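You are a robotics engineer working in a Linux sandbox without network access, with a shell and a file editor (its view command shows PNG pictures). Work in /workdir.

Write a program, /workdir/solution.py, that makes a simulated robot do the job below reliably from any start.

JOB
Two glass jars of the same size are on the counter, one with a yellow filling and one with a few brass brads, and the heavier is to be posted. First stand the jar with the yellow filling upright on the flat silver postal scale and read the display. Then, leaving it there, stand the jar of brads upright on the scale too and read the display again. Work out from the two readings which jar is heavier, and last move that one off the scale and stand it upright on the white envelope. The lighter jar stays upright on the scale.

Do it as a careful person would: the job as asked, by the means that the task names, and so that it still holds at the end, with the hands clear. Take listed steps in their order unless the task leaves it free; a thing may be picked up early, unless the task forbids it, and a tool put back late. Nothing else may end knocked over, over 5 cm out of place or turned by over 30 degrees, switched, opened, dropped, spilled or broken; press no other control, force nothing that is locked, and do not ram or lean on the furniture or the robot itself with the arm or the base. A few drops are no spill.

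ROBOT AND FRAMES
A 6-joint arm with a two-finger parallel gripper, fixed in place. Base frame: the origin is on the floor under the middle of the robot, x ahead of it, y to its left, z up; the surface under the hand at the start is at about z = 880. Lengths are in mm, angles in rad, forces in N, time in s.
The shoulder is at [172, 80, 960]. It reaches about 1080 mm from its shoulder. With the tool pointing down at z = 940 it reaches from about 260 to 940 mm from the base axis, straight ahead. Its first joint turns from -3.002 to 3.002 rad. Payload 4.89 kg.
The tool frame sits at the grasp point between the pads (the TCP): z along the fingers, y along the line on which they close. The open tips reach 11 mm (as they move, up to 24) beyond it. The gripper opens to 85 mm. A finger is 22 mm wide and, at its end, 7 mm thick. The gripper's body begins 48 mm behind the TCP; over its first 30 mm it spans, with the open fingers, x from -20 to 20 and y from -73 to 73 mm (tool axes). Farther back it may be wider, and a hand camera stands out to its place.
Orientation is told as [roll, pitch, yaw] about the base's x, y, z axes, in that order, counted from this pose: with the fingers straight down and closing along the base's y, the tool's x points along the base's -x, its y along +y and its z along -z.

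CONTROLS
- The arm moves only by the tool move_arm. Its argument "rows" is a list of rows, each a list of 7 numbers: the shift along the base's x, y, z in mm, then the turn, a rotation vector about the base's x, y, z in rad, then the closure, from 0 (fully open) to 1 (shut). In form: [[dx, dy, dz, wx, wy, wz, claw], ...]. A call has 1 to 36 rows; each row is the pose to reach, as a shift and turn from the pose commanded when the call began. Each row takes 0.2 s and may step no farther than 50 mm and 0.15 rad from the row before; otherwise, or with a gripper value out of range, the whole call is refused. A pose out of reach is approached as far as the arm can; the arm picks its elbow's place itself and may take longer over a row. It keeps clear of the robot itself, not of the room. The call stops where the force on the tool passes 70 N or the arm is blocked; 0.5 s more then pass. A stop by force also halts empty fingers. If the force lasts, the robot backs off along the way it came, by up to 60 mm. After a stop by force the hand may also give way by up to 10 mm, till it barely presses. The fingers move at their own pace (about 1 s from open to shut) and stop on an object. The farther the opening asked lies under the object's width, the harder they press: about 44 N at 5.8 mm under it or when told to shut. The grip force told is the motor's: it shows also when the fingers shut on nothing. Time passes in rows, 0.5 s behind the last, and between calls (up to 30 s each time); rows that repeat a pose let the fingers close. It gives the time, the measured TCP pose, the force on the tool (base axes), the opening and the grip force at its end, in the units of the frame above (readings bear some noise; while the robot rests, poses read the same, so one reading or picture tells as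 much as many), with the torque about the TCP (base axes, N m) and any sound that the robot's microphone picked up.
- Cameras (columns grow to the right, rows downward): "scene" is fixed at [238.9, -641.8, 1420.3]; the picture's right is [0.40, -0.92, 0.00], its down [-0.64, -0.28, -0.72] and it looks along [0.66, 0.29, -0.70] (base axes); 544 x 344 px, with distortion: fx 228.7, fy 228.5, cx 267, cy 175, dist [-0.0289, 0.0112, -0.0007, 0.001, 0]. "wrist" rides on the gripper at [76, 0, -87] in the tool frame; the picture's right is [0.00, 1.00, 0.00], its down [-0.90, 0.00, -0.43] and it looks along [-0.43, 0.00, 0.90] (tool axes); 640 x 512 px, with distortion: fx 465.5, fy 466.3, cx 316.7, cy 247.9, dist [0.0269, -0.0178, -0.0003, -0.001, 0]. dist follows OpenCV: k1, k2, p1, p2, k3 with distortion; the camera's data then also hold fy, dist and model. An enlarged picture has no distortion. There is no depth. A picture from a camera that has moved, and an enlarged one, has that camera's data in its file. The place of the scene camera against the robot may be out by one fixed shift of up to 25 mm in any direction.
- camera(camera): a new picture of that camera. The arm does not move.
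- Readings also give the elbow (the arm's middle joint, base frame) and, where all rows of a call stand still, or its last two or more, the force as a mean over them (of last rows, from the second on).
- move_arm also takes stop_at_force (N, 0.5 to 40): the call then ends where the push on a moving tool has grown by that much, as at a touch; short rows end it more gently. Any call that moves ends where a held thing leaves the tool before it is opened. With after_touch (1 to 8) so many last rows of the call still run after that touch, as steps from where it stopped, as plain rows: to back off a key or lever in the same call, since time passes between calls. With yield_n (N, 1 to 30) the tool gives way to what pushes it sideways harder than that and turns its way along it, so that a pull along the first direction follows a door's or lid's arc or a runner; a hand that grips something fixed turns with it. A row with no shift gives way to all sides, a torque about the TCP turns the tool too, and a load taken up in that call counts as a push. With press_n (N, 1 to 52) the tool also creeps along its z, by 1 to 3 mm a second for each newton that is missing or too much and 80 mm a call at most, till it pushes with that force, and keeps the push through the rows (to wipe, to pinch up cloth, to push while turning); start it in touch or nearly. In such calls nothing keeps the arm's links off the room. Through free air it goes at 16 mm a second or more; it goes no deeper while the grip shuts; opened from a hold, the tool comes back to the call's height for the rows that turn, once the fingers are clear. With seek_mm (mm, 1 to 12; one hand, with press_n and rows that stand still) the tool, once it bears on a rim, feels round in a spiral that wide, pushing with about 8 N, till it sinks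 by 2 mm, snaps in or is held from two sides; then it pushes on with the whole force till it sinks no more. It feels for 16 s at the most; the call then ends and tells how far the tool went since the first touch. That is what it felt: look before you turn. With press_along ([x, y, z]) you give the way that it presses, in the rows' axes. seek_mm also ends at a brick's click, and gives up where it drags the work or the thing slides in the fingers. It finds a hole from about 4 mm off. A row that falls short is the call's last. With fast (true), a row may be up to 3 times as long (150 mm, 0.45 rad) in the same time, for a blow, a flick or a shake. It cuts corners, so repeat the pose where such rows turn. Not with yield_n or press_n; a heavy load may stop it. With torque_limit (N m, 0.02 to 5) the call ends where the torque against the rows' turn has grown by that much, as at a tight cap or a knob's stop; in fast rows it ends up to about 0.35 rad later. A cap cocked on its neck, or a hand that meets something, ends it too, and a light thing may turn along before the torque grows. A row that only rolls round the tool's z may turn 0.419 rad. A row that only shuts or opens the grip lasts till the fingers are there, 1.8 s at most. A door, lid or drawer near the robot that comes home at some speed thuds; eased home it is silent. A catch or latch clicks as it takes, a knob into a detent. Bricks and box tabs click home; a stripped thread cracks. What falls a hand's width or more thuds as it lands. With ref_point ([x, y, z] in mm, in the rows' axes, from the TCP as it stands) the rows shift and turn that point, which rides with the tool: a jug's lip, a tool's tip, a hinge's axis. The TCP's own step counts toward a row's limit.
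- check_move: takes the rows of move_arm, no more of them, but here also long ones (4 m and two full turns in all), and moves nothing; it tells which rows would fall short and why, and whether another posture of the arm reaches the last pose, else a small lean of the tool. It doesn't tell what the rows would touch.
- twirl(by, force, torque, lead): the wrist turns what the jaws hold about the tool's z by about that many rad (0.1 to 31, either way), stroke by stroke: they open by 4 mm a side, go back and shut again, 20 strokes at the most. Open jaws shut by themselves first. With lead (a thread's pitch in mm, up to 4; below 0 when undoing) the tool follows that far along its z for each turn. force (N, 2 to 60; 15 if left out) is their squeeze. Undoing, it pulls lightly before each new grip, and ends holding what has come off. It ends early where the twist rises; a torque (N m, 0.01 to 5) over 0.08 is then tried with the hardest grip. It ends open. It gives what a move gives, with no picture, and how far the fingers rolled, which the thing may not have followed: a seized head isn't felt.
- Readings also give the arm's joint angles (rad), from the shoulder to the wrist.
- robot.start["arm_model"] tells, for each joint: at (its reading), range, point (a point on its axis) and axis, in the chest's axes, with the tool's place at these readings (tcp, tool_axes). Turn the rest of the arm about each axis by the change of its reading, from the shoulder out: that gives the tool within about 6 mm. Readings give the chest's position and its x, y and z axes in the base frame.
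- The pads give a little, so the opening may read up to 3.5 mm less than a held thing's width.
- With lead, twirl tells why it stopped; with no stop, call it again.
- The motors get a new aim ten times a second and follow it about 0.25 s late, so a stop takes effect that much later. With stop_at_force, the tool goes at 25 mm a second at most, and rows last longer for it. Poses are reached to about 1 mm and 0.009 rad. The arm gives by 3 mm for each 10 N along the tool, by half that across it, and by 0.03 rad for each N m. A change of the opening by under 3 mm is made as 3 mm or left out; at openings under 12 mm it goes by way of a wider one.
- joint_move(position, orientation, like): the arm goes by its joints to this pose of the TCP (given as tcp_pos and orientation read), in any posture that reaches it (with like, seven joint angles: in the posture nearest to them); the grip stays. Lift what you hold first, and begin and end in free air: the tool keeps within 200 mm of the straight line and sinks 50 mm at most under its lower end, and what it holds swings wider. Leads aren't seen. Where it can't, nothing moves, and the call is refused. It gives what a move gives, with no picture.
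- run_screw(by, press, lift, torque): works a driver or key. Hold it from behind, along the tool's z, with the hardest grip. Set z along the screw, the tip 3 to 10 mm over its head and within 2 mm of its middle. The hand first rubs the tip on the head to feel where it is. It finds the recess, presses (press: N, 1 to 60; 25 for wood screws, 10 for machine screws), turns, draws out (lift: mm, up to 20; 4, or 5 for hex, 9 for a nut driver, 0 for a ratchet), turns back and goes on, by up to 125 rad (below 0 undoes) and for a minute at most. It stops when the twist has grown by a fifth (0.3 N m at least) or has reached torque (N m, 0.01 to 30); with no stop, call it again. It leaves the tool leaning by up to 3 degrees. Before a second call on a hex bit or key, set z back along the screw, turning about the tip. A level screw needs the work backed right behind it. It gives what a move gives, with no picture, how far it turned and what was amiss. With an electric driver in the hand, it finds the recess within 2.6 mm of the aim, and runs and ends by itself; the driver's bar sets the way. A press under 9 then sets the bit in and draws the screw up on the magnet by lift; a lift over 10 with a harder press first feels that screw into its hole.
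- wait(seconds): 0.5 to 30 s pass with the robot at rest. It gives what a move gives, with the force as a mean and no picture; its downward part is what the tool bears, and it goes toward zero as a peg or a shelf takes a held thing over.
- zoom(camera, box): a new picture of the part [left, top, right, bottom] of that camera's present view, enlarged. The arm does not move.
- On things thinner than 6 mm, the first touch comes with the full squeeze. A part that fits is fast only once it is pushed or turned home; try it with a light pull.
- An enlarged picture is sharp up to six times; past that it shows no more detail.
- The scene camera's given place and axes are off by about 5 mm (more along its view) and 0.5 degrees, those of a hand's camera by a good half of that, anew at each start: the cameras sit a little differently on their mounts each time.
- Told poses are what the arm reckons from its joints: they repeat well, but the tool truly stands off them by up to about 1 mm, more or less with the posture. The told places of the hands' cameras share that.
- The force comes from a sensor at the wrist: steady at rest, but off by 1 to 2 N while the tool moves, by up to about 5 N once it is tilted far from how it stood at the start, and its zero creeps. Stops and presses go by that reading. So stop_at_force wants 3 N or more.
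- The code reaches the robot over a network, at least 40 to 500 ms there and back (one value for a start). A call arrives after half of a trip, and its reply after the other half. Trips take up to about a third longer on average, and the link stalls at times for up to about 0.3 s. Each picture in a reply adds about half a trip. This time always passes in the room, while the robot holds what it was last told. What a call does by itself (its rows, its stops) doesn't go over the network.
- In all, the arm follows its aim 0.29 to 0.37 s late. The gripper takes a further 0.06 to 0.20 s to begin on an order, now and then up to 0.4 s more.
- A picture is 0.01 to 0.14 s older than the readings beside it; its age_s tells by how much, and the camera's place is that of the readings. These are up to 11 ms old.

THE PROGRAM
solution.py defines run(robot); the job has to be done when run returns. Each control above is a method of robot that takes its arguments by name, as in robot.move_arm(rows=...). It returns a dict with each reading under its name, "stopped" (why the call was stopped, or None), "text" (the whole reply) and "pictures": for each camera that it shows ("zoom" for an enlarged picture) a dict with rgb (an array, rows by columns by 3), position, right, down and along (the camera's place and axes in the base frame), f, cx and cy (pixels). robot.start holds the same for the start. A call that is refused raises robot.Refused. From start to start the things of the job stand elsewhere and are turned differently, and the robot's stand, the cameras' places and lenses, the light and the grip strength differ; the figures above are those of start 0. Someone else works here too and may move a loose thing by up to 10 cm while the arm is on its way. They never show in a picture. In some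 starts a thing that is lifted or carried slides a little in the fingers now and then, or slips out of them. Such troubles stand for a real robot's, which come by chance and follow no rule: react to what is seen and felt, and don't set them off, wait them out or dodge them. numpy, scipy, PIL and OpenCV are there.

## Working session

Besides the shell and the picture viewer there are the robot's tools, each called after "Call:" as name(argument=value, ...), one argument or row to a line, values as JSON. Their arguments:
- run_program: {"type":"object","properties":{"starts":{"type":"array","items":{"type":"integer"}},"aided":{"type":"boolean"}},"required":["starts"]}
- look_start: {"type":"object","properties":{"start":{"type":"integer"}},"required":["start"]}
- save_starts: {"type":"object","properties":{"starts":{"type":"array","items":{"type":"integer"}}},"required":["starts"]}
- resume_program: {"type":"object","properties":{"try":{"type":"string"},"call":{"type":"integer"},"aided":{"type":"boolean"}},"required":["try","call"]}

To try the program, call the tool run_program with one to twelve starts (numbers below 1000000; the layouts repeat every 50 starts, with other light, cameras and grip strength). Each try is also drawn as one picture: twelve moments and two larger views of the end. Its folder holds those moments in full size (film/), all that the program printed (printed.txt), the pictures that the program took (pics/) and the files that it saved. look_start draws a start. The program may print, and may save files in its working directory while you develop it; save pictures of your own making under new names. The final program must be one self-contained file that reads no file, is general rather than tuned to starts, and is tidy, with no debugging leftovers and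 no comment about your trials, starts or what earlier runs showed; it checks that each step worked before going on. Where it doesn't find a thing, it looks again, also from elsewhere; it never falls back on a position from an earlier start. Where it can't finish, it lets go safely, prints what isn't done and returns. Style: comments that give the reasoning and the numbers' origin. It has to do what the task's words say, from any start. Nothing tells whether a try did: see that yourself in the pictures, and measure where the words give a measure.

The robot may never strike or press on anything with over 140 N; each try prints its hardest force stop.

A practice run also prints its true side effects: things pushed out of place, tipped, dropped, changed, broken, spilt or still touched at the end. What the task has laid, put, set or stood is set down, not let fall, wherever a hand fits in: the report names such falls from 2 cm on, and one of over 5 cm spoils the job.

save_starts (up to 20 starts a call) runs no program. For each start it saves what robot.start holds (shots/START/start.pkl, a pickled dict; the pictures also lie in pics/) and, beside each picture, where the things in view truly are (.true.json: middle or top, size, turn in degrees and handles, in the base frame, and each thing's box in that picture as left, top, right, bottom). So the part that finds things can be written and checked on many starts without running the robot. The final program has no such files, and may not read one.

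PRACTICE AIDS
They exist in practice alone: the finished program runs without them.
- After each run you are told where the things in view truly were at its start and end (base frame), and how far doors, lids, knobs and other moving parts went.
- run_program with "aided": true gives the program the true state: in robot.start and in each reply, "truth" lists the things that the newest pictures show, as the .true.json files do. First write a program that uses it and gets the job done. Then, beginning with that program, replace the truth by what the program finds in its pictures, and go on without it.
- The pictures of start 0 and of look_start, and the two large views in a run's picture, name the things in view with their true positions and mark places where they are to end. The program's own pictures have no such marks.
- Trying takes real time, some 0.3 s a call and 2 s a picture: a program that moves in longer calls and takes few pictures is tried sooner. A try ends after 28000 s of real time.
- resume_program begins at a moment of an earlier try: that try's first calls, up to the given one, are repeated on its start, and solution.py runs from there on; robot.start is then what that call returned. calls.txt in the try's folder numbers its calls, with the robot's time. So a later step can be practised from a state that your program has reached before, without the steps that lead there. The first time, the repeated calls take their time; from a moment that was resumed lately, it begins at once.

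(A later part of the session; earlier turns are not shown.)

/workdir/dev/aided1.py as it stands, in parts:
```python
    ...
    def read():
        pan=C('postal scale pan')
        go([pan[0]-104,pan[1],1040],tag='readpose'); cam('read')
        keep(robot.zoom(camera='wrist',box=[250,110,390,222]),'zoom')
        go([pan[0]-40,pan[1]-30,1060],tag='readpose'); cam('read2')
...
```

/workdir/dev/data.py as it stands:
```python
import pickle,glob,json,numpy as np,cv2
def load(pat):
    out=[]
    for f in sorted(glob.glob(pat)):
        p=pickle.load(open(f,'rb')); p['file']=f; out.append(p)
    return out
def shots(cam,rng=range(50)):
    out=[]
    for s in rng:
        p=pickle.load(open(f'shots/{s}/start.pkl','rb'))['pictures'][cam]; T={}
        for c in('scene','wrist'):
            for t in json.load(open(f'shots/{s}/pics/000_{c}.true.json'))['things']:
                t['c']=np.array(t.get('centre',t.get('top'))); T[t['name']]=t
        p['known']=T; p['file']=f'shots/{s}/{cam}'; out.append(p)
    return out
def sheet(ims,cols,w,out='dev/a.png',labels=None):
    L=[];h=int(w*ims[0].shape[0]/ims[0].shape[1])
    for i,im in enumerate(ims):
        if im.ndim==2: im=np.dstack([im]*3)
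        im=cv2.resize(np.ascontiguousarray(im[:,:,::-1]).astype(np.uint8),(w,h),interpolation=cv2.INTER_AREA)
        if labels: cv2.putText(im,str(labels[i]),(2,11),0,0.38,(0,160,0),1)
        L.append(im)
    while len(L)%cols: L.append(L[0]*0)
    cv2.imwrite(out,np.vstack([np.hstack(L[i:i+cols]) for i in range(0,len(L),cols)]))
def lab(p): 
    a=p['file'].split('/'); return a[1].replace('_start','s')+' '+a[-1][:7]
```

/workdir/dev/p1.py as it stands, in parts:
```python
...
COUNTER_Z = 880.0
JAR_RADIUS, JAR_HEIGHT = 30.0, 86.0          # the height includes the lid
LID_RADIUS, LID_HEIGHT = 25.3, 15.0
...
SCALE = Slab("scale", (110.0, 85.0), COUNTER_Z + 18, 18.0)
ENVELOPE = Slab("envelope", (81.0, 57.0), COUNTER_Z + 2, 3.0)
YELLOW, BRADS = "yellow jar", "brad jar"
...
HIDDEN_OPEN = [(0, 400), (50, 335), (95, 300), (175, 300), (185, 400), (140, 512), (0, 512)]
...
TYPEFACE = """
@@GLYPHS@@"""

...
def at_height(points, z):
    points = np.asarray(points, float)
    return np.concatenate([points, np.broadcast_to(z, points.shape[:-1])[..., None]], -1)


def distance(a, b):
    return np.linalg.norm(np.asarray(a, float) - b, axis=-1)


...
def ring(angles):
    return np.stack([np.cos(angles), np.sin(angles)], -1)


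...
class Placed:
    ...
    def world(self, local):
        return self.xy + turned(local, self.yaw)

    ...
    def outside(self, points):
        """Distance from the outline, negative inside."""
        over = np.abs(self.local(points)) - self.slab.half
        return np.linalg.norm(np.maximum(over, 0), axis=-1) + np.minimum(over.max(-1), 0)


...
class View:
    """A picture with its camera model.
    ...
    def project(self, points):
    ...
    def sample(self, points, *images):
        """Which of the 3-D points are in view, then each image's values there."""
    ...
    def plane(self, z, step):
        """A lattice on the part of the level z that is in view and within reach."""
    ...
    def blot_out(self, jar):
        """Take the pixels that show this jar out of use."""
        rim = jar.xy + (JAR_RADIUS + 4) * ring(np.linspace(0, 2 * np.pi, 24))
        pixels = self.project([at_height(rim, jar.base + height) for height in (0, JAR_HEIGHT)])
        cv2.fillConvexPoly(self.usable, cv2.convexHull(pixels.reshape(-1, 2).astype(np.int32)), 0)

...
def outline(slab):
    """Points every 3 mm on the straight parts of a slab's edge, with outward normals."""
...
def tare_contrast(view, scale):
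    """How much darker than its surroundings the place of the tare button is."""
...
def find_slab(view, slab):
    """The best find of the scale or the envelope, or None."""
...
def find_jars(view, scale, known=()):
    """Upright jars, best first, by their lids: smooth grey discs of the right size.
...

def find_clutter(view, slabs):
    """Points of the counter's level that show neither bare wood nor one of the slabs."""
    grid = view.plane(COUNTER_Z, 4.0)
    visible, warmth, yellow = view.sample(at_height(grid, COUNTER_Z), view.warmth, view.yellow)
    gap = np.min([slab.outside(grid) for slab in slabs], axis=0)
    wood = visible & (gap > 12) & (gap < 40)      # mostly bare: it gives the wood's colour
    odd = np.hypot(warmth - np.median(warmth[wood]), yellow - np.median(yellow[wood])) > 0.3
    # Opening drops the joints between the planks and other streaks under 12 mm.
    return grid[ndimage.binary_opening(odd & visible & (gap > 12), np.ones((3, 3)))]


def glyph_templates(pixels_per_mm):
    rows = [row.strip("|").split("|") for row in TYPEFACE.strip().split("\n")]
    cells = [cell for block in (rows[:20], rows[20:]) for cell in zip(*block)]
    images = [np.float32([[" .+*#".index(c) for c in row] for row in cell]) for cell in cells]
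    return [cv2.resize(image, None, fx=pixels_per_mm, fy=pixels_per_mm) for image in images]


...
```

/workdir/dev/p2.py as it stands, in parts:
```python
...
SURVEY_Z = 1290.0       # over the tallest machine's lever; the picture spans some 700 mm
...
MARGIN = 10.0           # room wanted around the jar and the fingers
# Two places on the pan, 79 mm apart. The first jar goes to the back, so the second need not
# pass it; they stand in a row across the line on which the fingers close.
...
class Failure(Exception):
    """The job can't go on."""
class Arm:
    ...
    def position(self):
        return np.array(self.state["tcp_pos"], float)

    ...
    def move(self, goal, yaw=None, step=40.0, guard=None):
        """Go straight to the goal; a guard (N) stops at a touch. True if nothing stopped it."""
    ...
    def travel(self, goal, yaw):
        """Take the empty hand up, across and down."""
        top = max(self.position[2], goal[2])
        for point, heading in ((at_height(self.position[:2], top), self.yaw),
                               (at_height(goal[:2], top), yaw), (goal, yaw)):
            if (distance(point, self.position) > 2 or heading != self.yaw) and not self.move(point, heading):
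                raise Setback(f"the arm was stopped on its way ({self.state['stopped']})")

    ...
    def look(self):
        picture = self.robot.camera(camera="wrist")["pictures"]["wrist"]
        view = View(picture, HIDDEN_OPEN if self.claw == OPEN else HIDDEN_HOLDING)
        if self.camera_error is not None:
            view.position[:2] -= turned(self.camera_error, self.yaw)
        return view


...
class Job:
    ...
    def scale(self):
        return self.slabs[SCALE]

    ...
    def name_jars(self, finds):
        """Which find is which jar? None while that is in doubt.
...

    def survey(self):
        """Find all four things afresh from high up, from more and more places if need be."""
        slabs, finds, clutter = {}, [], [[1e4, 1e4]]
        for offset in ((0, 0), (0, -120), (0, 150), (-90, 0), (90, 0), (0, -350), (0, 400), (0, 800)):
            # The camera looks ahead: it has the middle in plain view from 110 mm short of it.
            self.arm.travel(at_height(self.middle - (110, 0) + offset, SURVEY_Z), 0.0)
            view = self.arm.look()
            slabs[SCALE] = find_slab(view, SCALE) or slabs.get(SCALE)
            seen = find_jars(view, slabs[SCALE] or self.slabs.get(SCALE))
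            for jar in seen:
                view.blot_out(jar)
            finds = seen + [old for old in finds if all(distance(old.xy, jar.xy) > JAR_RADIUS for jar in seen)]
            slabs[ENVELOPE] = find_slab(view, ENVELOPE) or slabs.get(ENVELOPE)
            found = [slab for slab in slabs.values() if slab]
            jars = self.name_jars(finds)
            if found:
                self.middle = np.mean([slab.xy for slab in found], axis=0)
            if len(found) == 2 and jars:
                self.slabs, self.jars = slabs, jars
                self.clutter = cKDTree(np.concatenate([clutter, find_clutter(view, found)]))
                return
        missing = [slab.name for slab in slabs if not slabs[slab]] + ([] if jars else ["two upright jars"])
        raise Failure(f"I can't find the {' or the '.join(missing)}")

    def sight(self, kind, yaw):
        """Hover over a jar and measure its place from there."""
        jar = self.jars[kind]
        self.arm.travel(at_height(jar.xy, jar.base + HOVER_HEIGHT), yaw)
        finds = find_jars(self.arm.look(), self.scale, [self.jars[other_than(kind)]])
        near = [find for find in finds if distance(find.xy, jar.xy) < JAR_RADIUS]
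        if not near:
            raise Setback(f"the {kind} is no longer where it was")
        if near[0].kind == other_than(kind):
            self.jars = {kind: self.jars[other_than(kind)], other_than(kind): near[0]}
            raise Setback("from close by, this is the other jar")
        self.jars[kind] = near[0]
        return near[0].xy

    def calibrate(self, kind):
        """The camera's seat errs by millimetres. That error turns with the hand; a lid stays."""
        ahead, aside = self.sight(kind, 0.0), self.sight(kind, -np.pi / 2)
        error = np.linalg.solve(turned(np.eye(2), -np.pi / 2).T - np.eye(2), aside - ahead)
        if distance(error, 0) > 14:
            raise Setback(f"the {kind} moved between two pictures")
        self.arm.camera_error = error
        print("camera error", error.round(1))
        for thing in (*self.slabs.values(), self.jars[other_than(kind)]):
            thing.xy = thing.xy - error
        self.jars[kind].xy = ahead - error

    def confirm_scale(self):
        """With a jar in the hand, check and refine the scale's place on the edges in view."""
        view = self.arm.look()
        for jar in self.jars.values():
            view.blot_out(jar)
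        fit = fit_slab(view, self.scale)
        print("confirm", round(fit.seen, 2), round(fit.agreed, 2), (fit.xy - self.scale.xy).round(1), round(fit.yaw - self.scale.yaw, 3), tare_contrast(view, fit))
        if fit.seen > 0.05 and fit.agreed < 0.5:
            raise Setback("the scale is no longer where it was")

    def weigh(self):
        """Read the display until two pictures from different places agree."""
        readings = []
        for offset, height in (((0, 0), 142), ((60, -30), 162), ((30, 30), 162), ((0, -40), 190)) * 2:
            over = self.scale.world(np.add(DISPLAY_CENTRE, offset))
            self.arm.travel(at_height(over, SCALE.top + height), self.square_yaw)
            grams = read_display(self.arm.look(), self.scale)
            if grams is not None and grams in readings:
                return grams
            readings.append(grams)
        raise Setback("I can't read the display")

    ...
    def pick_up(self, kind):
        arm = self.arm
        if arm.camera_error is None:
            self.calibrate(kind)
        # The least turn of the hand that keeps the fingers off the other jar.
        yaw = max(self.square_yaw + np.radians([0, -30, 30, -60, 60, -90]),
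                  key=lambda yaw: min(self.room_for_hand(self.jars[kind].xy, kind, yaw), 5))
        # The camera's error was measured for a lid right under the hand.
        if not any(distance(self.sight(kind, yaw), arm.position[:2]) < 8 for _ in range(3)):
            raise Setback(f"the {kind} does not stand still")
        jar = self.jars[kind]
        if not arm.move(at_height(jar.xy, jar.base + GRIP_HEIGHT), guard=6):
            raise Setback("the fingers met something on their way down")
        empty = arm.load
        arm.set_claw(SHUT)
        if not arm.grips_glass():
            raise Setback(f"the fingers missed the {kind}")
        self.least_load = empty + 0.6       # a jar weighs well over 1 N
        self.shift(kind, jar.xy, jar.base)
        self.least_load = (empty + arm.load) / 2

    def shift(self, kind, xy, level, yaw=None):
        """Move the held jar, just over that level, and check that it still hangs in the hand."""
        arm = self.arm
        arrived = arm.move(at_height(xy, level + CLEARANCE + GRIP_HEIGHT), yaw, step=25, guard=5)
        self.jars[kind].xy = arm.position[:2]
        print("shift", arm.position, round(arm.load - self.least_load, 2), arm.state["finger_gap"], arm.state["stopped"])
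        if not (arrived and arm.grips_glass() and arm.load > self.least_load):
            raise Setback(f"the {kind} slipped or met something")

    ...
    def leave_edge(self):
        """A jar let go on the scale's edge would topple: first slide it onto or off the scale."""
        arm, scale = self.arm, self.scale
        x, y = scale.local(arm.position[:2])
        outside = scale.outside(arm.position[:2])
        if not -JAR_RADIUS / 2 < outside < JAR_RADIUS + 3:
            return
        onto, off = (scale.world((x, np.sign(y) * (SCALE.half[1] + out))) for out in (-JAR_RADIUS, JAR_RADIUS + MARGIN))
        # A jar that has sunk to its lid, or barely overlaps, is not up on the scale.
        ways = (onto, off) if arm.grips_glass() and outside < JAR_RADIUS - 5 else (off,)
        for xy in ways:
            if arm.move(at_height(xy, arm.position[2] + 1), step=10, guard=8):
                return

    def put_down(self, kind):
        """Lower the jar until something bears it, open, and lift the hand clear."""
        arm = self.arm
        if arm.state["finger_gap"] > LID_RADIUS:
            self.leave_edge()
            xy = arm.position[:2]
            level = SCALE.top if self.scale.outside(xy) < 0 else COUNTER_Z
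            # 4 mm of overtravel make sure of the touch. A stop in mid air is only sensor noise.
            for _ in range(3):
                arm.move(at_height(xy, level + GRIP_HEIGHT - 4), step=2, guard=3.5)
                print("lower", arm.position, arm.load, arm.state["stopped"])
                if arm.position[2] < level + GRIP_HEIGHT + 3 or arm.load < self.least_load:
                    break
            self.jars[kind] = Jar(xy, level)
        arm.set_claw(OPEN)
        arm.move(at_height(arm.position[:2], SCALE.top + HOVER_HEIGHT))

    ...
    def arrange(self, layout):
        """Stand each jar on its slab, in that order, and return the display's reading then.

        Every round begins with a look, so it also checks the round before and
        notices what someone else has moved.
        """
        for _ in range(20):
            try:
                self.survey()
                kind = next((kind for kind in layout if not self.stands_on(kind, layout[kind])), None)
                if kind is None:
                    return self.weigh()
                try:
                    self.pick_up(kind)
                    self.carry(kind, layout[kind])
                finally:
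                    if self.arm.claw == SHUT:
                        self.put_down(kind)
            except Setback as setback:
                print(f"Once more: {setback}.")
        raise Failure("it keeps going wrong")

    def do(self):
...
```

Call:
run_program(
  starts=[5],
)

```text
start 5: the program ran to its end; ended at 193 s after 101 calls; force stops 0; side effects: none; picture: runs/010_start5/film.png
truly, at the start (base frame, mm): bell jar middle [600.0, -460.0, 921.0], turned 90.0 degrees; postal scale pan top [638.0, -295.0, 898.0], turned -90.0 degrees; brad jar middle [470.0, -460.0, 921.0], turned 90.0 degrees; envelope middle [582.0, -637.0, 881.0], turned -78.0 degrees; bag sealer arm middle [675.0, -40.0, 1027.0], turned to -0.0 degrees (shut 0.0, open 24.0); price labeller six dollar button middle [498.0, 72.0, 923.0], slid to -0.0 (shut 0.0, open 3.0); price labeller print button middle [534.0, 78.0, 923.0], slid to -0.0 (shut 0.0, open 3.0); price labeller five dollar button middle [498.0, 104.0, 923.0], slid to -0.0 (shut 0.0, open 3.0); card sleeve middle [470.0, -100.0, 883.0], turned -180.0 degrees; price labeller four dollar button middle [498.0, 136.0, 923.0], slid to -0.0 (shut 0.0, open 3.0); price labeller middle [550.0, 153.0, 925.0], turned -90.0 degrees; price labeller three dollar button middle [498.0, 168.0, 923.0], slid to -0.0 (shut 0.0, open 3.0); price labeller power switch middle [538.0, 167.0, 926.0], slid to 0.0 (shut 0.0, open 14.0); bag sealer middle [700.0, -103.0, 924.0], turned -90.0 degrees; postal scale middle [620.0, -295.0, 889.0], turned -90.0 degrees; postal scale tare button middle [534.0, -350.0, 899.0], slid to -0.0 (shut 0.0, open 2.0)
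truly, at the end (base frame, mm): bell jar middle [672.0, -277.0, 939.0], turned 90.0 degrees; postal scale pan top [638.0, -295.0, 898.0], turned -90.0 degrees; brad jar middle [581.0, -635.0, 924.0], turned 90.0 degrees; envelope middle [582.0, -637.0, 881.0], turned -78.0 degrees; lid middle [672.0, -277.0, 977.0], turned 90.0 degrees; bag sealer arm middle [675.0, -40.0, 1027.0], turned to -0.0 degrees (shut 0.0, open 24.0); postal scale tare button middle [534.0, -350.0, 899.0], slid to -0.0 (shut 0.0, open 2.0); postal scale middle [620.0, -295.0, 889.0], turned -90.0 degrees; wax pellet middle [706.0, -441.0, 888.0], turned 55.0 degrees; pencil sharpener middle [840.0, -350.0, 934.0], turned -90.0 degrees; wax pellet middle [706.0, -465.0, 888.0], turned 108.0 degrees; wax pellet middle [734.0, -441.0, 888.0], turned 55.0 degrees; coloured pencil middle [862.0, -202.0, 957.0], turned 174.0 degrees; wax pellet middle [734.0, -465.0, 888.0], turned 117.0 degrees; wax pellet middle [706.0, -489.0, 888.0], turned 51.0 degrees; wax dish middle [720.0, -465.0, 886.0], turned -90.0 degrees
truly, parts that move: bag sealer arm turns from 0 (shut) to 24 (open) degrees: -0 at the start, -0 to -0 on the way, -0 at the end; price labeller six dollar button slides from 0 (shut) to 3 (open) mm: -0 at the start, -0 to -0 on the way, -0 at the end; price labeller print button slides from 0 (shut) to 3 (open) mm: -0 at the start, -0 to -0 on the way, -0 at the end; price labeller five dollar button slides from 0 (shut) to 3 (open) mm: -0 at the start, -0 to -0 on the way, -0 at the end; price labeller four dollar button slides from 0 (shut) to 3 (open) mm: -0 at the start, -0 to -0 on the way, -0 at the end; price labeller three dollar button slides from 0 (shut) to 3 (open) mm: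 -0 at the start, -0 to -0 on the way, -0 at the end; price labeller power switch slides from 0 (shut) to 14 (open) mm: 0 at the start, 0 to 0 on the way, 0 at the end; postal scale tare button slides from 0 (shut) to 2 (open) mm: -0 at the start, -0 to -0 on the way, -0 at the end
camera error [ 0.2 -2.6]
shift [ 601.1 -459.1  940.1] 1.42 59.5 None
shift [ 631.2 -419.   939.6] 1.07 59.5 None
confirm 0.08 1.0 [0.  1.1] 0.01 -0.0
shift [ 632.2 -418.9  958.6] 1.13 59.5 None
shift [ 632.5 -349.5  957.7] 0.87 59.5 None
confirm 0.08 1.0 [0.  1.5] 0.0 0.0
shift [ 673.6 -276.7  958. ] 1.07 59.5 None
lower [ 673.7 -276.7  950.2] 1.4 stopped in row 7: the force on the tool changed by as much as was asked; the commanded pose now lies on the row's line, as far along as the tool got
shift [ 471.1 -458.7  940.4] 1.31 59.5 None
shift [ 595.7 -419.2  939.5] 0.77 59.5 None
confirm 0.06 1.0 [0.  0.3] -0.003 1.0670247
shift [ 596.5 -419.8  958.1] 1.0 59.5 None
shift [ 596.6 -349.8  958.4] 1.1 59.5 None
confirm 0.07 1.0 [0.  1.2] -0.005 0.8268066
shift [ 603.8 -312.6  957.5] 1.08 59.5 None
lower [ 603.8 -312.8  950.2] 1.5 stopped in row 6: the force on the tool changed by as much as was asked; the commanded pose now lies on the row's line, as far along as the tool got
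The display read 170 g, then 347 g: the brad jar is the heavier (177 g against 170 g).
shift [ 603.3 -312.2  958. ] 1.52 59.5 None
shift [ 596.6 -349.9  958.3] 0.84 59.5 None
shift [ 595.9 -418.8  957.9] 0.76 59.5 None
shift [ 595.8 -420.1  942.1] 0.54 59.5 None
shift [ 581.9 -635.3  941.8] 0.5 59.5 None
lower [ 582.1 -635.4  934.2] -0.0 stopped in row 7: the force on the tool changed by as much as was asked; the commanded pose now lies on the row's line, as far along as the tool got
Done: the brad jar is on the envelope; the scale shows 170 g.
```

```bash
cd /workdir; ls runs/010_start5 runs/010_start5/pics | head -60; head -12 runs/010_start5/calls.txt | cut -c1-250; cat runs/010_start5/pics/$(ls runs/010_start5/pics | grep json | sed -n 4p) | head -c 700
```

```text
runs/010_start5:
calls.txt
film
film.png
pics
printed.txt
solution.py

runs/010_start5/pics:
000_scene.json
000_scene.png
000_wrist.json
000_wrist.png
004_wrist.json
004_wrist.png
006_wrist.json
006_wrist.png
010_wrist.json
010_wrist.png
013_wrist.json
013_wrist.png
015_wrist.json
015_wrist.png
022_wrist.json
022_wrist.png
026_wrist.json
026_wrist.png
035_wrist.json
035_wrist.png
039_wrist.json
039_wrist.png
043_wrist.json
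043_wrist.png
046_wrist.json
046_wrist.png
050_wrist.json
050_wrist.png
053_wrist.json
053_wrist.png
057_wrist.json
057_wrist.png
064_wrist.json
064_wrist.png
068_wrist.json
068_wrist.png
076_wrist.json
076_wrist.png
080_wrist.json
080_wrist.png
084_wrist.json
084_wrist.png
087_wrist.json
087_wrist.png
091_wrist.json
091_wrist.png
094_wrist.json
094_wrist.png
098_wrist.json
098_wrist.png
115_wrist.json
1 3.7 s move_arm
2 5.9 s move_arm
3 6.0 s camera
4 8.7 s move_arm
5 8.8 s camera
6 11.2 s move_arm
7 13.5 s move_arm
8 13.7 s camera
9 17.4 s move_arm
10 17.5 s camera
11 21.2 s move_arm
12 21.4 s camera
{"position": [435.6, -414.3, 1377.5], "right": [-0.0005, 1.0, 0.0002], "down": [0.9019, 0.0004, 0.4321], "along": [0.4321, 0.0004, -0.9019], "f": 465.5, "cx": 316.7, "cy": 247.9, "fy": 466.3, "dist": [0.0269, -0.0178, -0.0003, -0.001, 0], "model": "radial", "age_s": 0.026}
```

View /workdir/runs/010_start5/film.png

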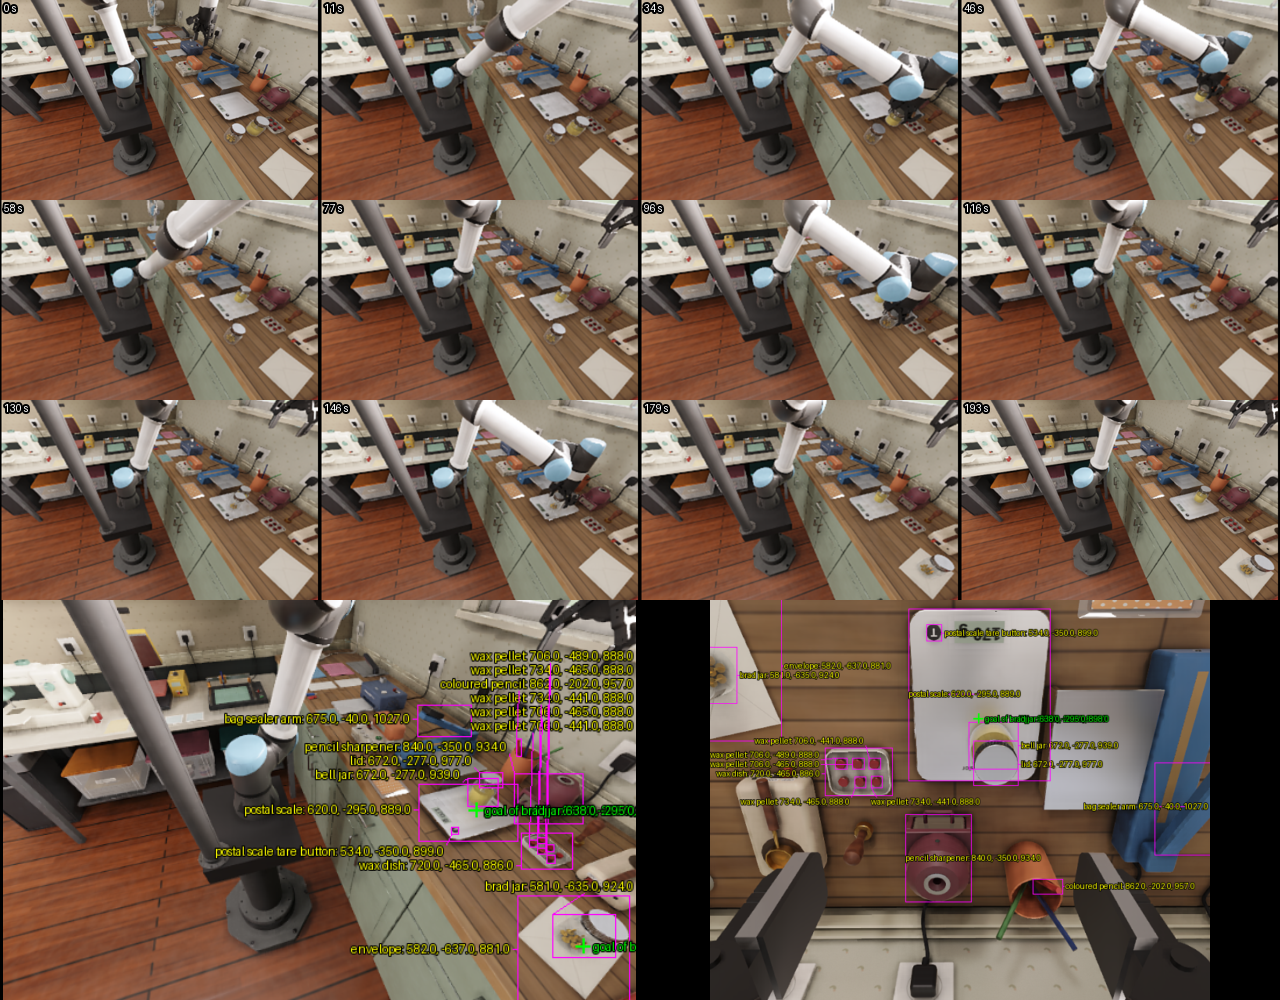

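```bash
cd /workdir; cat >> dev/data.py <<'E'
def pics(run,cam='wrist'):
    out=[]
    for f in sorted(glob.glob(f'{run}/pics/*_{cam}.json')):
        p=json.load(open(f)); p['rgb']=cv2.imread(f[:-4]+'png')[:,:,::-1].copy(); p['file']=f; out.append(p)
    return out
E
cat > dev/show.py <<'E'
import sys; sys.path.insert(0,'dev')
from data import *; from per import *
def draw(p):
    v=View(p,HIDDEN_OPEN); im=p['rgb'].copy()
    def dots(P,c,r=1):
        for q in v.project(P).reshape(-1,2): cv2.circle(im,(int(q[0]),int(q[1])),r,c,-1)
    s=find_slab(v,SCALE); J=find_jars(v,s)
    for j in J:
        v.blot_out(j); dots(at_height(j.xy+LID_RADIUS*ring(np.arange(0,6.3,.3)),j.base+86),{YELLOW:(255,255,0),BRADS:(255,0,255),None:(0,255,255)}[j.kind],2)
    e=find_slab(v,ENVELOPE); F=[x for x in(s,e) if x]
    for x in F: dots(at_height(x.world(outline(x.slab)[0]),x.slab.top),(0,255,0))
    if F:
        C=find_clutter(v,F)
        if len(C): dots(at_height(C,880),(0,0,255),1)
    return im
if __name__=='__main__':
    P=[]
    for r in sys.argv[2:]:
        Q=[p for p in pics(r) if p['position'][2]>1330]
        P+=[Q[int(i)] for i in sys.argv[1].split(',')] if sys.argv[1]!='all' else Q
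    sheet([draw(p) for p in P],3 if len(P)>4 else 2,520 if len(P)>4 else 640,labels=[p['file'][5:-11] for p in P])
E
python dev/show.py 0,1,4,6 runs/010_start5
```

```text
(no output)
```

View /workdir/dev/a.png

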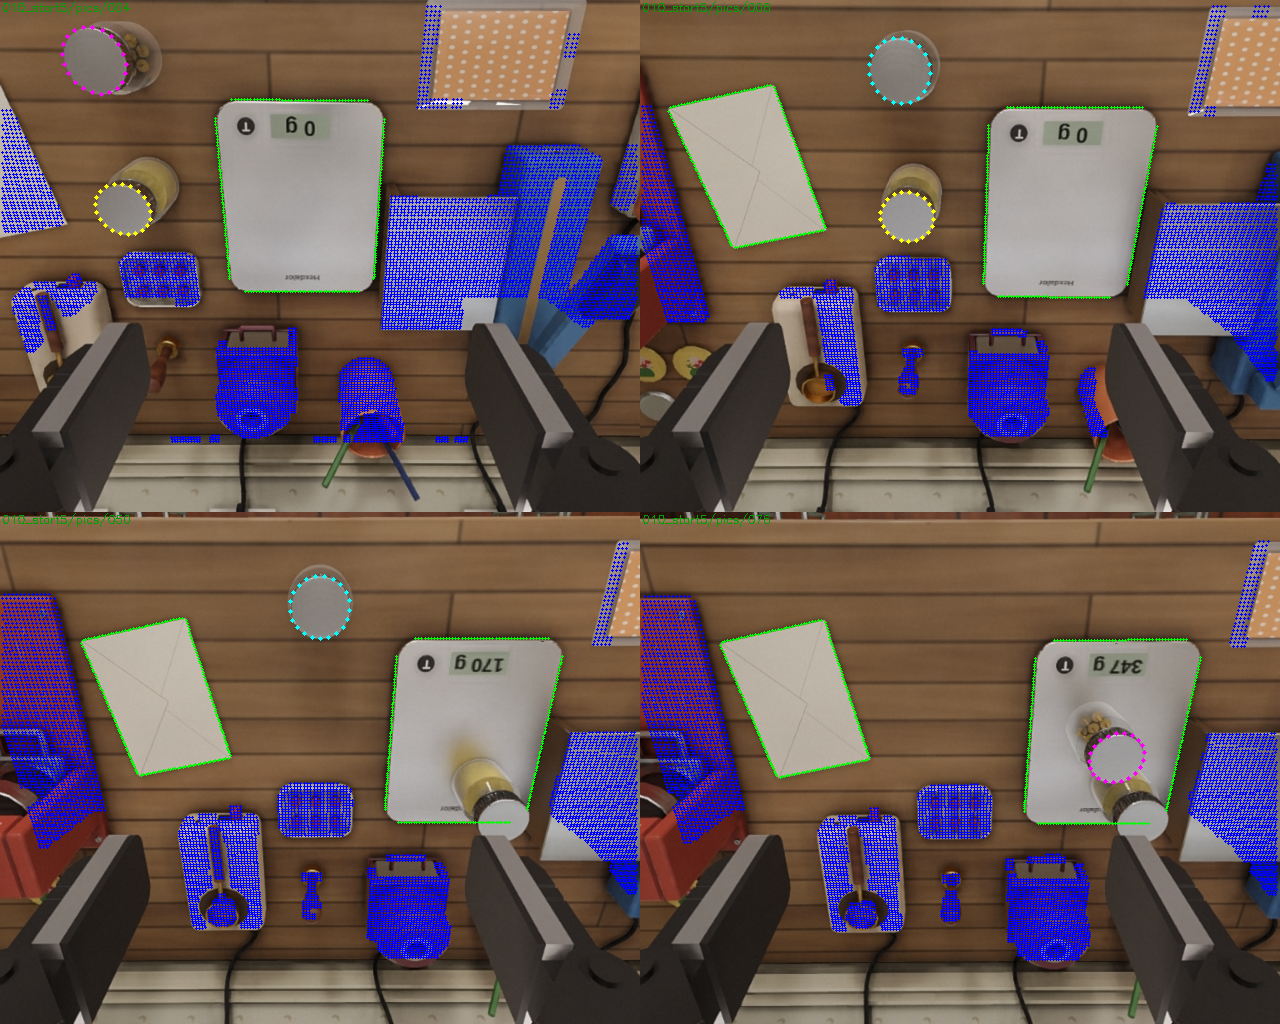

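```bash
cd /workdir; cat > dev/build.py <<'E'
import os,sys
s=open('dev/p1.py').read().replace('@@GLYPHS@@',open('dev/glyphs.txt').read())
open('dev/per.py','w').write(s)
s+=open('dev/p2.py').read()
if 'final' in sys.argv: s=''.join(l for l in s.splitlines(True) if '#DBG' not in l)
else: s+='''

def LOG(*a):
    with open("log.txt", "a") as f:
        print(*a, file=f)
'''
open('solution.py','w').write(s)
E
python - <<'E'
s=open('dev/p2.py').read()
a=s.index('    def survey(self):'); b=s.index('    def sight(self')
s=s[:a]+'''    def survey(self):
        """Find all four things afresh from high up, from more and more places if need be."""
        slabs, finds, views = {SCALE: None, ENVELOPE: None}, [], []
        last_seen = [thing.xy - self.middle for thing in (*self.jars.values(), *self.slabs.values())]
        for offset in ((0, 0), *last_seen, *SEARCH):
            # The camera looks ahead: it has a spot in plain view from 90 mm short of it.
            self.arm.travel(at_height(self.middle + offset - (90, 0), SURVEY_Z), 0.0)
            view = self.arm.look()
            views.append(view)
            slabs[SCALE] = slabs[SCALE] or find_slab(view, SCALE)
            seen = find_jars(view, slabs[SCALE] or self.slabs.get(SCALE), self.jars.values())
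            finds = seen + [old for old in finds if all(distance(old.xy, jar.xy) > JAR_RADIUS for jar in seen)]
            for jar in finds:
                view.blot_out(jar)
            slabs[ENVELOPE] = slabs[ENVELOPE] or find_slab(view, ENVELOPE)
            found = [slab for slab in slabs.values() if slab]
            jars = self.name_jars(finds)
            LOG("survey", self.arm.state["time"], self.arm.position, [(s.slab.name, s.xy.round(1), round(s.yaw, 2), round(s.seen, 2), round(s.agreed, 2)) for s in found], [(j.xy.round(1), j.base, j.kind, round(float(j.score), 2)) for j in seen])  #DBG
            if len(found) == 2 or found and not self.slabs:
                self.middle = np.mean([slab.xy for slab in found], axis=0)
            if len(found) == 2 and jars:
                self.slabs, self.jars = slabs, jars
                self.clutter = cKDTree(np.concatenate([find_clutter(view, found, finds) for view in views]))
                return
        missing = [slab.name for slab in slabs if not slabs[slab]] + ([] if jars else ["two upright jars"])
        raise Failure(f"I can't find the {' or the '.join(missing)}")

'''+s[b:]
s=s.replace('''# Two places on the pan''','''SEARCH = ((0, -130), (0, 130), (-90, 0), (90, 0), (0, -350), (0, 400), (0, 800))
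# Two places on the pan''')
s=s.replace('''        print("camera error", error.round(1))\n''','''        LOG("camera error", error.round(1))  #DBG\n''')
s=s.replace('''print("confirm", round(fit.seen, 2), round(fit.agreed, 2), (fit.xy - self.scale.xy).round(1), round(fit.yaw - self.scale.yaw, 3), tare_contrast(view, fit))''','''LOG("confirm", round(fit.seen, 2), round(fit.agreed, 2), (fit.xy - self.scale.xy).round(1), round(fit.yaw - self.scale.yaw, 3), tare_contrast(view, fit))  #DBG''')
s=s.replace('''        print("shift", arm.position, round(arm.load - self.least_load, 2), arm.state["finger_gap"], arm.state["stopped"])\n''','''        LOG("shift", arm.state["time"], arm.position, round(arm.load, 2), round(self.least_load, 2), arm.state["finger_gap"], (arm.state["stopped"] or "")[:50], "wait", arm.robot.wait(seconds=0.5).get("mean force"))  #DBG\n''')
s=s.replace('''print("lower", arm.position, arm.load, arm.state["stopped"])''','''LOG("lower", arm.position, arm.load, (arm.state["stopped"] or "")[:50])  #DBG''')
s=s.replace('''        empty = arm.load\n''','''        empty = arm.load\n        LOG("empty", empty, arm.robot.wait(seconds=0.5).get("mean force"))  #DBG\n''')
s=s.replace('''        if not near:\n''','''        LOG("sight", self.arm.state["time"], kind, jar.xy.round(1), [(j.xy.round(1), j.base, j.kind, round(float(j.score), 2)) for j in finds])  #DBG\n        if not near:\n''')
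s=s.replace('''            if grams is not None and''','''            LOG("read", grams)  #DBG\n            if grams is not None and''')
s=s.replace('''                print(f"Once more: {setback}.")\n''','''                print(f"Once more: {setback}.")\n                LOG("SETBACK", setback)  #DBG\n''')
s=s.replace('''            if arm.move(at_height(xy, arm.position[2] + 1), step=10, guard=8):''','''            LOG("EDGE", outside, arm.position, xy, arm.state["finger_gap"])  #DBG\n            if arm.move(at_height(xy, arm.position[2] + 1), step=10, guard=8):''')
open('dev/p2.py','w').write(s)
s=open('dev/p1.py').read()
a=s.index('def find_clutter'); b=s.index('def glyph_templates')
s=s[:a]+'''def find_clutter(view, slabs, jars):
    """Points of the counter's level that show neither bare wood nor a thing of the job."""
    for jar in jars:
        view.blot_out(jar)
    grid = view.plane(COUNTER_Z, 4.0)
    visible, warmth, yellow = view.sample(at_height(grid, COUNTER_Z), view.warmth, view.yellow)
    gap = np.min([slab.outside(grid) for slab in slabs], axis=0)
    wood = visible & (gap > 12) & (gap < 40)      # mostly bare: it gives the wood's colour
    if wood.sum() < 300:
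        return np.empty((0, 2))
    odd = np.hypot(warmth - np.median(warmth[wood]), yellow - np.median(yellow[wood])) > 0.3
    # Opening drops the joints between the planks and other streaks under 12 mm.
    return grid[ndimage.binary_opening(odd & visible & (gap > 12), np.ones((3, 3)))]


'''+s[b:]
open('dev/p1.py','w').write(s)
E
sed -i 's/find_clutter(v,F)/find_clutter(v,F,J)/' dev/show.py; python dev/build.py; python -c "
from scipy.spatial import cKDTree; import numpy as np
print(cKDTree(np.empty((0,2))).query(np.zeros((2,3,2)),distance_upper_bound=100)[0])"
```

```text
[[inf inf inf]
 [inf inf inf]]
```

Call:
run_program(
  starts=[0,1,2,9],
)

```text
start 0: the program ran to its end; ended at 261 s after 154 calls; force stops 0; side effects: none; picture: runs/011_start0/film.png
truly, at the start (base frame, mm): bell jar middle [550.0, -410.0, 921.0], turned 90.0 degrees; postal scale pan top [588.0, -245.0, 898.0], turned -90.0 degrees; brad jar middle [420.0, -410.0, 921.0], turned 90.0 degrees; envelope middle [527.0, -584.0, 881.0], turned 68.0 degrees; lid middle [420.0, -410.0, 959.0], turned 90.0 degrees; lid middle [550.0, -410.0, 959.0], turned 90.0 degrees; postal scale tare button middle [484.0, -300.0, 899.0], slid to -0.0 (shut 0.0, open 2.0); brass brad middle [415.0, -397.0, 892.0], turned 1.0 degrees; brass brad middle [429.0, -400.0, 892.0], turned -56.0 degrees; brass brad middle [407.0, -408.0, 892.0], turned -77.0 degrees; brass brad middle [420.0, -410.0, 892.0], turned 76.0 degrees; brass brad middle [411.0, -420.0, 892.0], turned 28.0 degrees; postal scale middle [570.0, -245.0, 889.0], turned -90.0 degrees; wax pellet middle [656.0, -391.0, 888.0], turned 55.0 degrees; card sleeve middle [420.0, -50.0, 883.0], turned 180.0 degrees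; wax pellet middle [656.0, -415.0, 888.0], turned 108.0 degrees
truly, at the end (base frame, mm): bell jar middle [620.0, -227.0, 939.0], turned 89.0 degrees; postal scale pan top [588.0, -245.0, 898.0], turned -90.0 degrees; brad jar middle [527.0, -581.0, 924.0], turned 90.0 degrees; envelope middle [527.0, -584.0, 881.0], turned 68.0 degrees; lid middle [620.0, -227.0, 977.0], turned 89.0 degrees; postal scale tare button middle [484.0, -300.0, 899.0], slid to -0.0 (shut 0.0, open 2.0); bag sealer arm middle [625.0, 10.0, 1027.0], turned to -0.0 degrees (shut 0.0, open 24.0); postal scale middle [570.0, -245.0, 889.0], turned -90.0 degrees; wax pellet middle [656.0, -391.0, 888.0], turned 55.0 degrees; pencil sharpener middle [790.0, -300.0, 934.0], turned -90.0 degrees; wax pellet middle [656.0, -415.0, 888.0], turned 108.0 degrees; wax pellet middle [684.0, -391.0, 888.0], turned 55.0 degrees; lid middle [527.0, -581.0, 961.0], turned 90.0 degrees; coloured pencil middle [812.0, -152.0, 957.0], turned 174.0 degrees; wax pellet middle [684.0, -415.0, 888.0], turned 117.0 degrees; wax pellet middle [656.0, -439.0, 888.0], turned 51.0 degrees
truly, parts that move: postal scale tare button slides from 0 (shut) to 2 (open) mm: -0 at the start, -0 to -0 on the way, -0 at the end; bag sealer arm turns from 0 (shut) to 24 (open) degrees: -0 at the start, -0 to -0 on the way, -0 at the end; badge press lever turns from 0 (shut) to 55 (open) degrees: -0 at the start, -0 to -0 on the way, -0 at the end; wax warmer power switch slides from 0 (shut) to 14 (open) mm: 0 at the start, 0 to 0 on the way, 0 at the end; shavings tray slides from 0 (shut) to 60 (open) mm: 0 at the start, 0 to 0 on the way, 0 at the end; badge press ram slides from 0 (shut) to 29 (open) mm: -0 at the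 start, -0 to -0 on the way, -0 at the end; badge die tray slides from 0 (shut) to 125 (open) mm: 0 at the start, 0 to 0 on the way, 0 at the end; counter badge drawer slides from 0 (shut) to 330 (open) mm: 0 at the start, 0 to 0 on the way, 0 at the end
Once more: the yellow jar slipped or met something.
The display read 170 g, then 347 g: the brad jar is the heavier (177 g against 170 g).
Once more: the brad jar is no longer where it was.
Once more: the brad jar is no longer where it was.
Once more: the brad jar slipped or met something.
Once more: the brad jar slipped or met something.
Done: the brad jar is on the envelope; the scale shows 170 g.

start 1: the program ran to its end; ended at 213 s after 120 calls; force stops 0; side effects: none; picture: runs/011_start1/film.png
truly, at the start (base frame, mm): bell jar middle [550.0, -460.0, 921.0], turned 90.0 degrees; postal scale pan top [588.0, -295.0, 898.0], turned -90.0 degrees; brad jar middle [420.0, -460.0, 921.0], turned 90.0 degrees; envelope middle [529.0, -584.0, 881.0], turned 86.0 degrees; bag sealer arm middle [625.0, -40.0, 1027.0], turned to -0.0 degrees (shut 0.0, open 24.0); bag sealer middle [650.0, -103.0, 924.0], turned -90.0 degrees; card sleeve middle [420.0, -100.0, 883.0], turned -180.0 degrees; postal scale middle [570.0, -295.0, 889.0], turned -90.0 degrees; price labeller print button middle [484.0, 78.0, 923.0], slid to -0.0 (shut 0.0, open 3.0); postal scale tare button middle [484.0, -350.0, 899.0], slid to -0.0 (shut 0.0, open 2.0); price labeller six dollar button middle [448.0, 72.0, 923.0], slid to -0.0 (shut 0.0, open 3.0); coloured pencil middle [812.0, -202.0, 957.0], turned 174.0 degrees; price labeller five dollar button middle [448.0, 104.0, 923.0], slid to -0.0 (shut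 0.0, open 3.0); price labeller middle [500.0, 153.0, 925.0], turned -90.0 degrees; coloured pencil middle [832.0, -229.0, 958.0], turned -66.0 degrees; coloured pencil middle [846.0, -198.0, 957.0], turned 54.0 degrees
truly, at the end (base frame, mm): bell jar middle [623.0, -276.0, 939.0], turned 91.0 degrees; postal scale pan top [588.0, -295.0, 898.0], turned -90.0 degrees; brad jar middle [528.0, -583.0, 924.0], turned 95.0 degrees; envelope middle [529.0, -584.0, 881.0], turned 86.0 degrees; lid middle [623.0, -276.0, 977.0], turned 91.0 degrees; bag sealer arm middle [625.0, -40.0, 1027.0], turned to -0.0 degrees (shut 0.0, open 24.0); postal scale tare button middle [484.0, -350.0, 899.0], slid to -0.0 (shut 0.0, open 2.0); postal scale middle [570.0, -295.0, 889.0], turned -90.0 degrees; lid middle [528.0, -583.0, 961.0], turned 95.0 degrees; wax pellet middle [656.0, -441.0, 888.0], turned 55.0 degrees; pencil sharpener middle [790.0, -350.0, 934.0], turned -90.0 degrees; wax pellet middle [656.0, -465.0, 888.0], turned 108.0 degrees; wax pellet middle [684.0, -441.0, 888.0], turned 55.0 degrees; coloured pencil middle [812.0, -202.0, 957.0], turned 174.0 degrees; wax pellet middle [684.0, -465.0, 888.0], turned 117.0 degrees; wax pellet middle [656.0, -489.0, 888.0], turned 51.0 degrees
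truly, parts that move: bag sealer arm turns from 0 (shut) to 24 (open) degrees: -0 at the start, -0 to -0 on the way, -0 at the end; price labeller print button slides from 0 (shut) to 3 (open) mm: -0 at the start, -0 to -0 on the way, -0 at the end; postal scale tare button slides from 0 (shut) to 2 (open) mm: -0 at the start, -0 to -0 on the way, -0 at the end; price labeller six dollar button slides from 0 (shut) to 3 (open) mm: -0 at the start, -0 to -0 on the way, -0 at the end; price labeller five dollar button slides from 0 (shut) to 3 (open) mm: -0 at the start, -0 to -0 on the way, -0 at the end; badge press lever turns from 0 (shut) to 55 (open) degrees: -0 at the start, -0 to -0 on the way, -0 at the end; wax warmer power switch slides from 0 (shut) to 14 (open) mm: 0 at the start, 0 to 0 on the way, 0 at the end; shavings tray slides from 0 (shut) to 60 (open) mm: 0 at the start, 0 to 0 on the way, 0 at the end
Once more: the brad jar slipped or met something.
The display read 170 g, then 347 g: the brad jar is the heavier (177 g against 170 g).
Done: the brad jar is on the envelope; the scale shows 170 g.

start 2: the program ran to its end; ended at 198 s after 121 calls; force stops 0; side effects: none; picture: runs/011_start2/film.png
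truly, at the start (base frame, mm): bell jar middle [550.0, -410.0, 921.0], turned 90.0 degrees; postal scale pan top [588.0, -245.0, 898.0], turned -90.0 degrees; brad jar middle [420.0, -410.0, 921.0], turned 90.0 degrees; envelope middle [511.0, -567.0, 881.0], turned 24.0 degrees; postal scale middle [570.0, -245.0, 889.0], turned -90.0 degrees; lid middle [550.0, -410.0, 959.0], turned 90.0 degrees; postal scale tare button middle [484.0, -300.0, 899.0], slid to -0.0 (shut 0.0, open 2.0); bag sealer arm middle [625.0, 10.0, 1027.0], turned to -0.0 degrees (shut 0.0, open 24.0); lid middle [420.0, -410.0, 959.0], turned 90.0 degrees; wax pellet middle [656.0, -391.0, 888.0], turned 55.0 degrees; pencil sharpener middle [790.0, -300.0, 934.0], turned -90.0 degrees; wax pellet middle [684.0, -391.0, 888.0], turned 55.0 degrees; wax pellet middle [656.0, -415.0, 888.0], turned 108.0 degrees; shavings tray middle [778.0, -300.0, 900.0], slid to 0.0 (shut 0.0, open 60.0); wax dish middle [670.0, -415.0, 886.0], turned -90.0 degrees; wax pellet middle [684.0, -415.0, 888.0], turned 117.0 degrees
truly, at the end (base frame, mm): bell jar middle [621.0, -227.0, 939.0], turned 94.0 degrees; postal scale pan top [588.0, -245.0, 898.0], turned -90.0 degrees; brad jar middle [510.0, -568.0, 924.0], turned 90.0 degrees; envelope middle [511.0, -567.0, 881.0], turned 24.0 degrees; lid middle [621.0, -227.0, 977.0], turned 94.0 degrees; postal scale tare button middle [484.0, -300.0, 899.0], slid to -0.0 (shut 0.0, open 2.0); bag sealer arm middle [625.0, 10.0, 1027.0], turned to -0.0 degrees (shut 0.0, open 24.0); postal scale middle [570.0, -245.0, 889.0], turned -90.0 degrees; wax pellet middle [656.0, -391.0, 888.0], turned 55.0 degrees; pencil sharpener middle [790.0, -300.0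, 934.0], turned -90.0 degrees; lid middle [510.0, -568.0, 961.0], turned 90.0 degrees; wax pellet middle [656.0, -415.0, 888.0], turned 108.0 degrees; wax pellet middle [684.0, -391.0, 888.0], turned 55.0 degrees; coloured pencil middle [812.0, -152.0, 957.0], turned 174.0 degrees; wax pellet middle [684.0, -415.0, 888.0], turned 117.0 degrees; wax pellet middle [656.0, -439.0, 888.0], turned 51.0 degrees
truly, parts that move: postal scale tare button slides from 0 (shut) to 2 (open) mm: -0 at the start, -0 to -0 on the way, -0 at the end; bag sealer arm turns from 0 (shut) to 24 (open) degrees: -0 at the start, -0 to -0 on the way, -0 at the end; shavings tray slides from 0 (shut) to 60 (open) mm: 0 at the start, 0 to 0 on the way, 0 at the end; badge press lever turns from 0 (shut) to 55 (open) degrees: -0 at the start, -0 to -0 on the way, -0 at the end; wax warmer power switch slides from 0 (shut) to 14 (open) mm: 0 at the start, 0 to 0 on the way, 0 at the end; badge press ram slides from 0 (shut) to 29 (open) mm: -0 at the start, -0 to -0 on the way, -0 at the end; badge die tray slides from 0 (shut) to 125 (open) mm: 0 at the start, 0 to 0 on the way, 0 at the end; counter badge drawer slides from 0 (shut) to 330 (open) mm: 0 at the start, 0 to 0 on the way, 0 at the end
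The display read 170 g, then 347 g: the brad jar is the heavier (177 g against 170 g).
Once more: the yellow jar is no longer where it was.
Done: the brad jar is on the envelope; the scale shows 170 g.

start 9: the program ran to its end; ended at 304 s after 164 calls; force stops 0; side effects: none; picture: runs/011_start9/film.png
truly, at the start (base frame, mm): bell jar middle [600.0, -460.0, 921.0], turned 90.0 degrees; postal scale pan top [638.0, -295.0, 898.0], turned -90.0 degrees; brad jar middle [470.0, -460.0, 921.0], turned 90.0 degrees; envelope middle [537.0, -593.0, 881.0], turned 101.0 degrees; bag sealer arm middle [675.0, -40.0, 1027.0], turned to -0.0 degrees (shut 0.0, open 24.0); price labeller print button middle [534.0, 78.0, 923.0], slid to -0.0 (shut 0.0, open 3.0); price labeller six dollar button middle [498.0, 72.0, 923.0], slid to -0.0 (shut 0.0, open 3.0); bag sealer middle [700.0, -103.0, 924.0], turned -90.0 degrees; card sleeve middle [470.0, -100.0, 883.0], turned -180.0 degrees; price labeller five dollar button middle [498.0, 104.0, 923.0], slid to -0.0 (shut 0.0, open 3.0); price labeller middle [550.0, 153.0, 925.0], turned -90.0 degrees; price labeller four dollar button middle [498.0, 136.0, 923.0], slid to -0.0 (shut 0.0, open 3.0); price labeller power switch middle [538.0, 167.0, 926.0], slid to 0.0 (shut 0.0, open 14.0); price labeller three dollar button middle [498.0, 168.0, 923.0], slid to -0.0 (shut 0.0, open 3.0); postal scale middle [620.0, -295.0, 889.0], turned -90.0 degrees; postal scale tare button middle [534.0, -350.0, 899.0], slid to -0.0 (shut 0.0, open 2.0)
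truly, at the end (base frame, mm): bell jar middle [672.0, -275.0, 939.0], turned 89.0 degrees; postal scale pan top [638.0, -295.0, 898.0], turned -90.0 degrees; brad jar middle [537.0, -592.0, 924.0], turned 90.0 degrees; envelope middle [537.0, -593.0, 881.0], turned 101.0 degrees; lid middle [672.0, -275.0, 977.0], turned 89.0 degrees; bag sealer arm middle [675.0, -40.0, 1027.0], turned to -0.0 degrees (shut 0.0, open 24.0); postal scale tare button middle [534.0, -350.0, 899.0], slid to -0.0 (shut 0.0, open 2.0); postal scale middle [620.0, -295.0, 889.0], turned -90.0 degrees; lid middle [537.0, -592.0, 961.0], turned 90.0 degrees; wax pellet middle [706.0, -441.0, 888.0], turned 55.0 degrees; pencil sharpener middle [840.0, -350.0, 934.0], turned -90.0 degrees; wax pellet middle [706.0, -465.0, 888.0], turned 108.0 degrees; wax pellet middle [734.0, -441.0, 888.0], turned 55.0 degrees; coloured pencil middle [862.0, -202.0, 957.0], turned 174.0 degrees; wax pellet middle [734.0, -465.0, 888.0], turned 117.0 degrees; wax pellet middle [706.0, -489.0, 888.0], turned 51.0 degrees
truly, parts that move: bag sealer arm turns from 0 (shut) to 24 (open) degrees: -0 at the start, -0 to -0 on the way, -0 at the end; price labeller print button slides from 0 (shut) to 3 (open) mm: -0 at the start, -0 to -0 on the way, -0 at the end; price labeller six dollar button slides from 0 (shut) to 3 (open) mm: -0 at the start, -0 to -0 on the way, -0 at the end; price labeller five dollar button slides from 0 (shut) to 3 (open) mm: -0 at the start, -0 to -0 on the way, -0 at the end; price labeller four dollar button slides from 0 (shut) to 3 (open) mm: -0 at the start, -0 to -0 on the way, -0 at the end; price labeller power switch slides from 0 (shut) to 14 (open) mm: 0 at the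 start, 0 to 0 on the way, 0 at the end; price labeller three dollar button slides from 0 (shut) to 3 (open) mm: -0 at the start, -0 to -0 on the way, -0 at the end; postal scale tare button slides from 0 (shut) to 2 (open) mm: -0 at the start, -0 to -0 on the way, -0 at the end
Once more: the yellow jar is no longer where it was.
Once more: the yellow jar is no longer where it was.
Once more: the yellow jar is no longer where it was.
Once more: the yellow jar is no longer where it was.
Once more: the yellow jar is no longer where it was.
Once more: the yellow jar is no longer where it was.
Once more: the yellow jar is no longer where it was.
Once more: the yellow jar is no longer where it was.
The display read 170 g, then 347 g: the brad jar is the heavier (177 g against 170 g).
Done: the brad jar is on the envelope; the scale shows 170 g.
```

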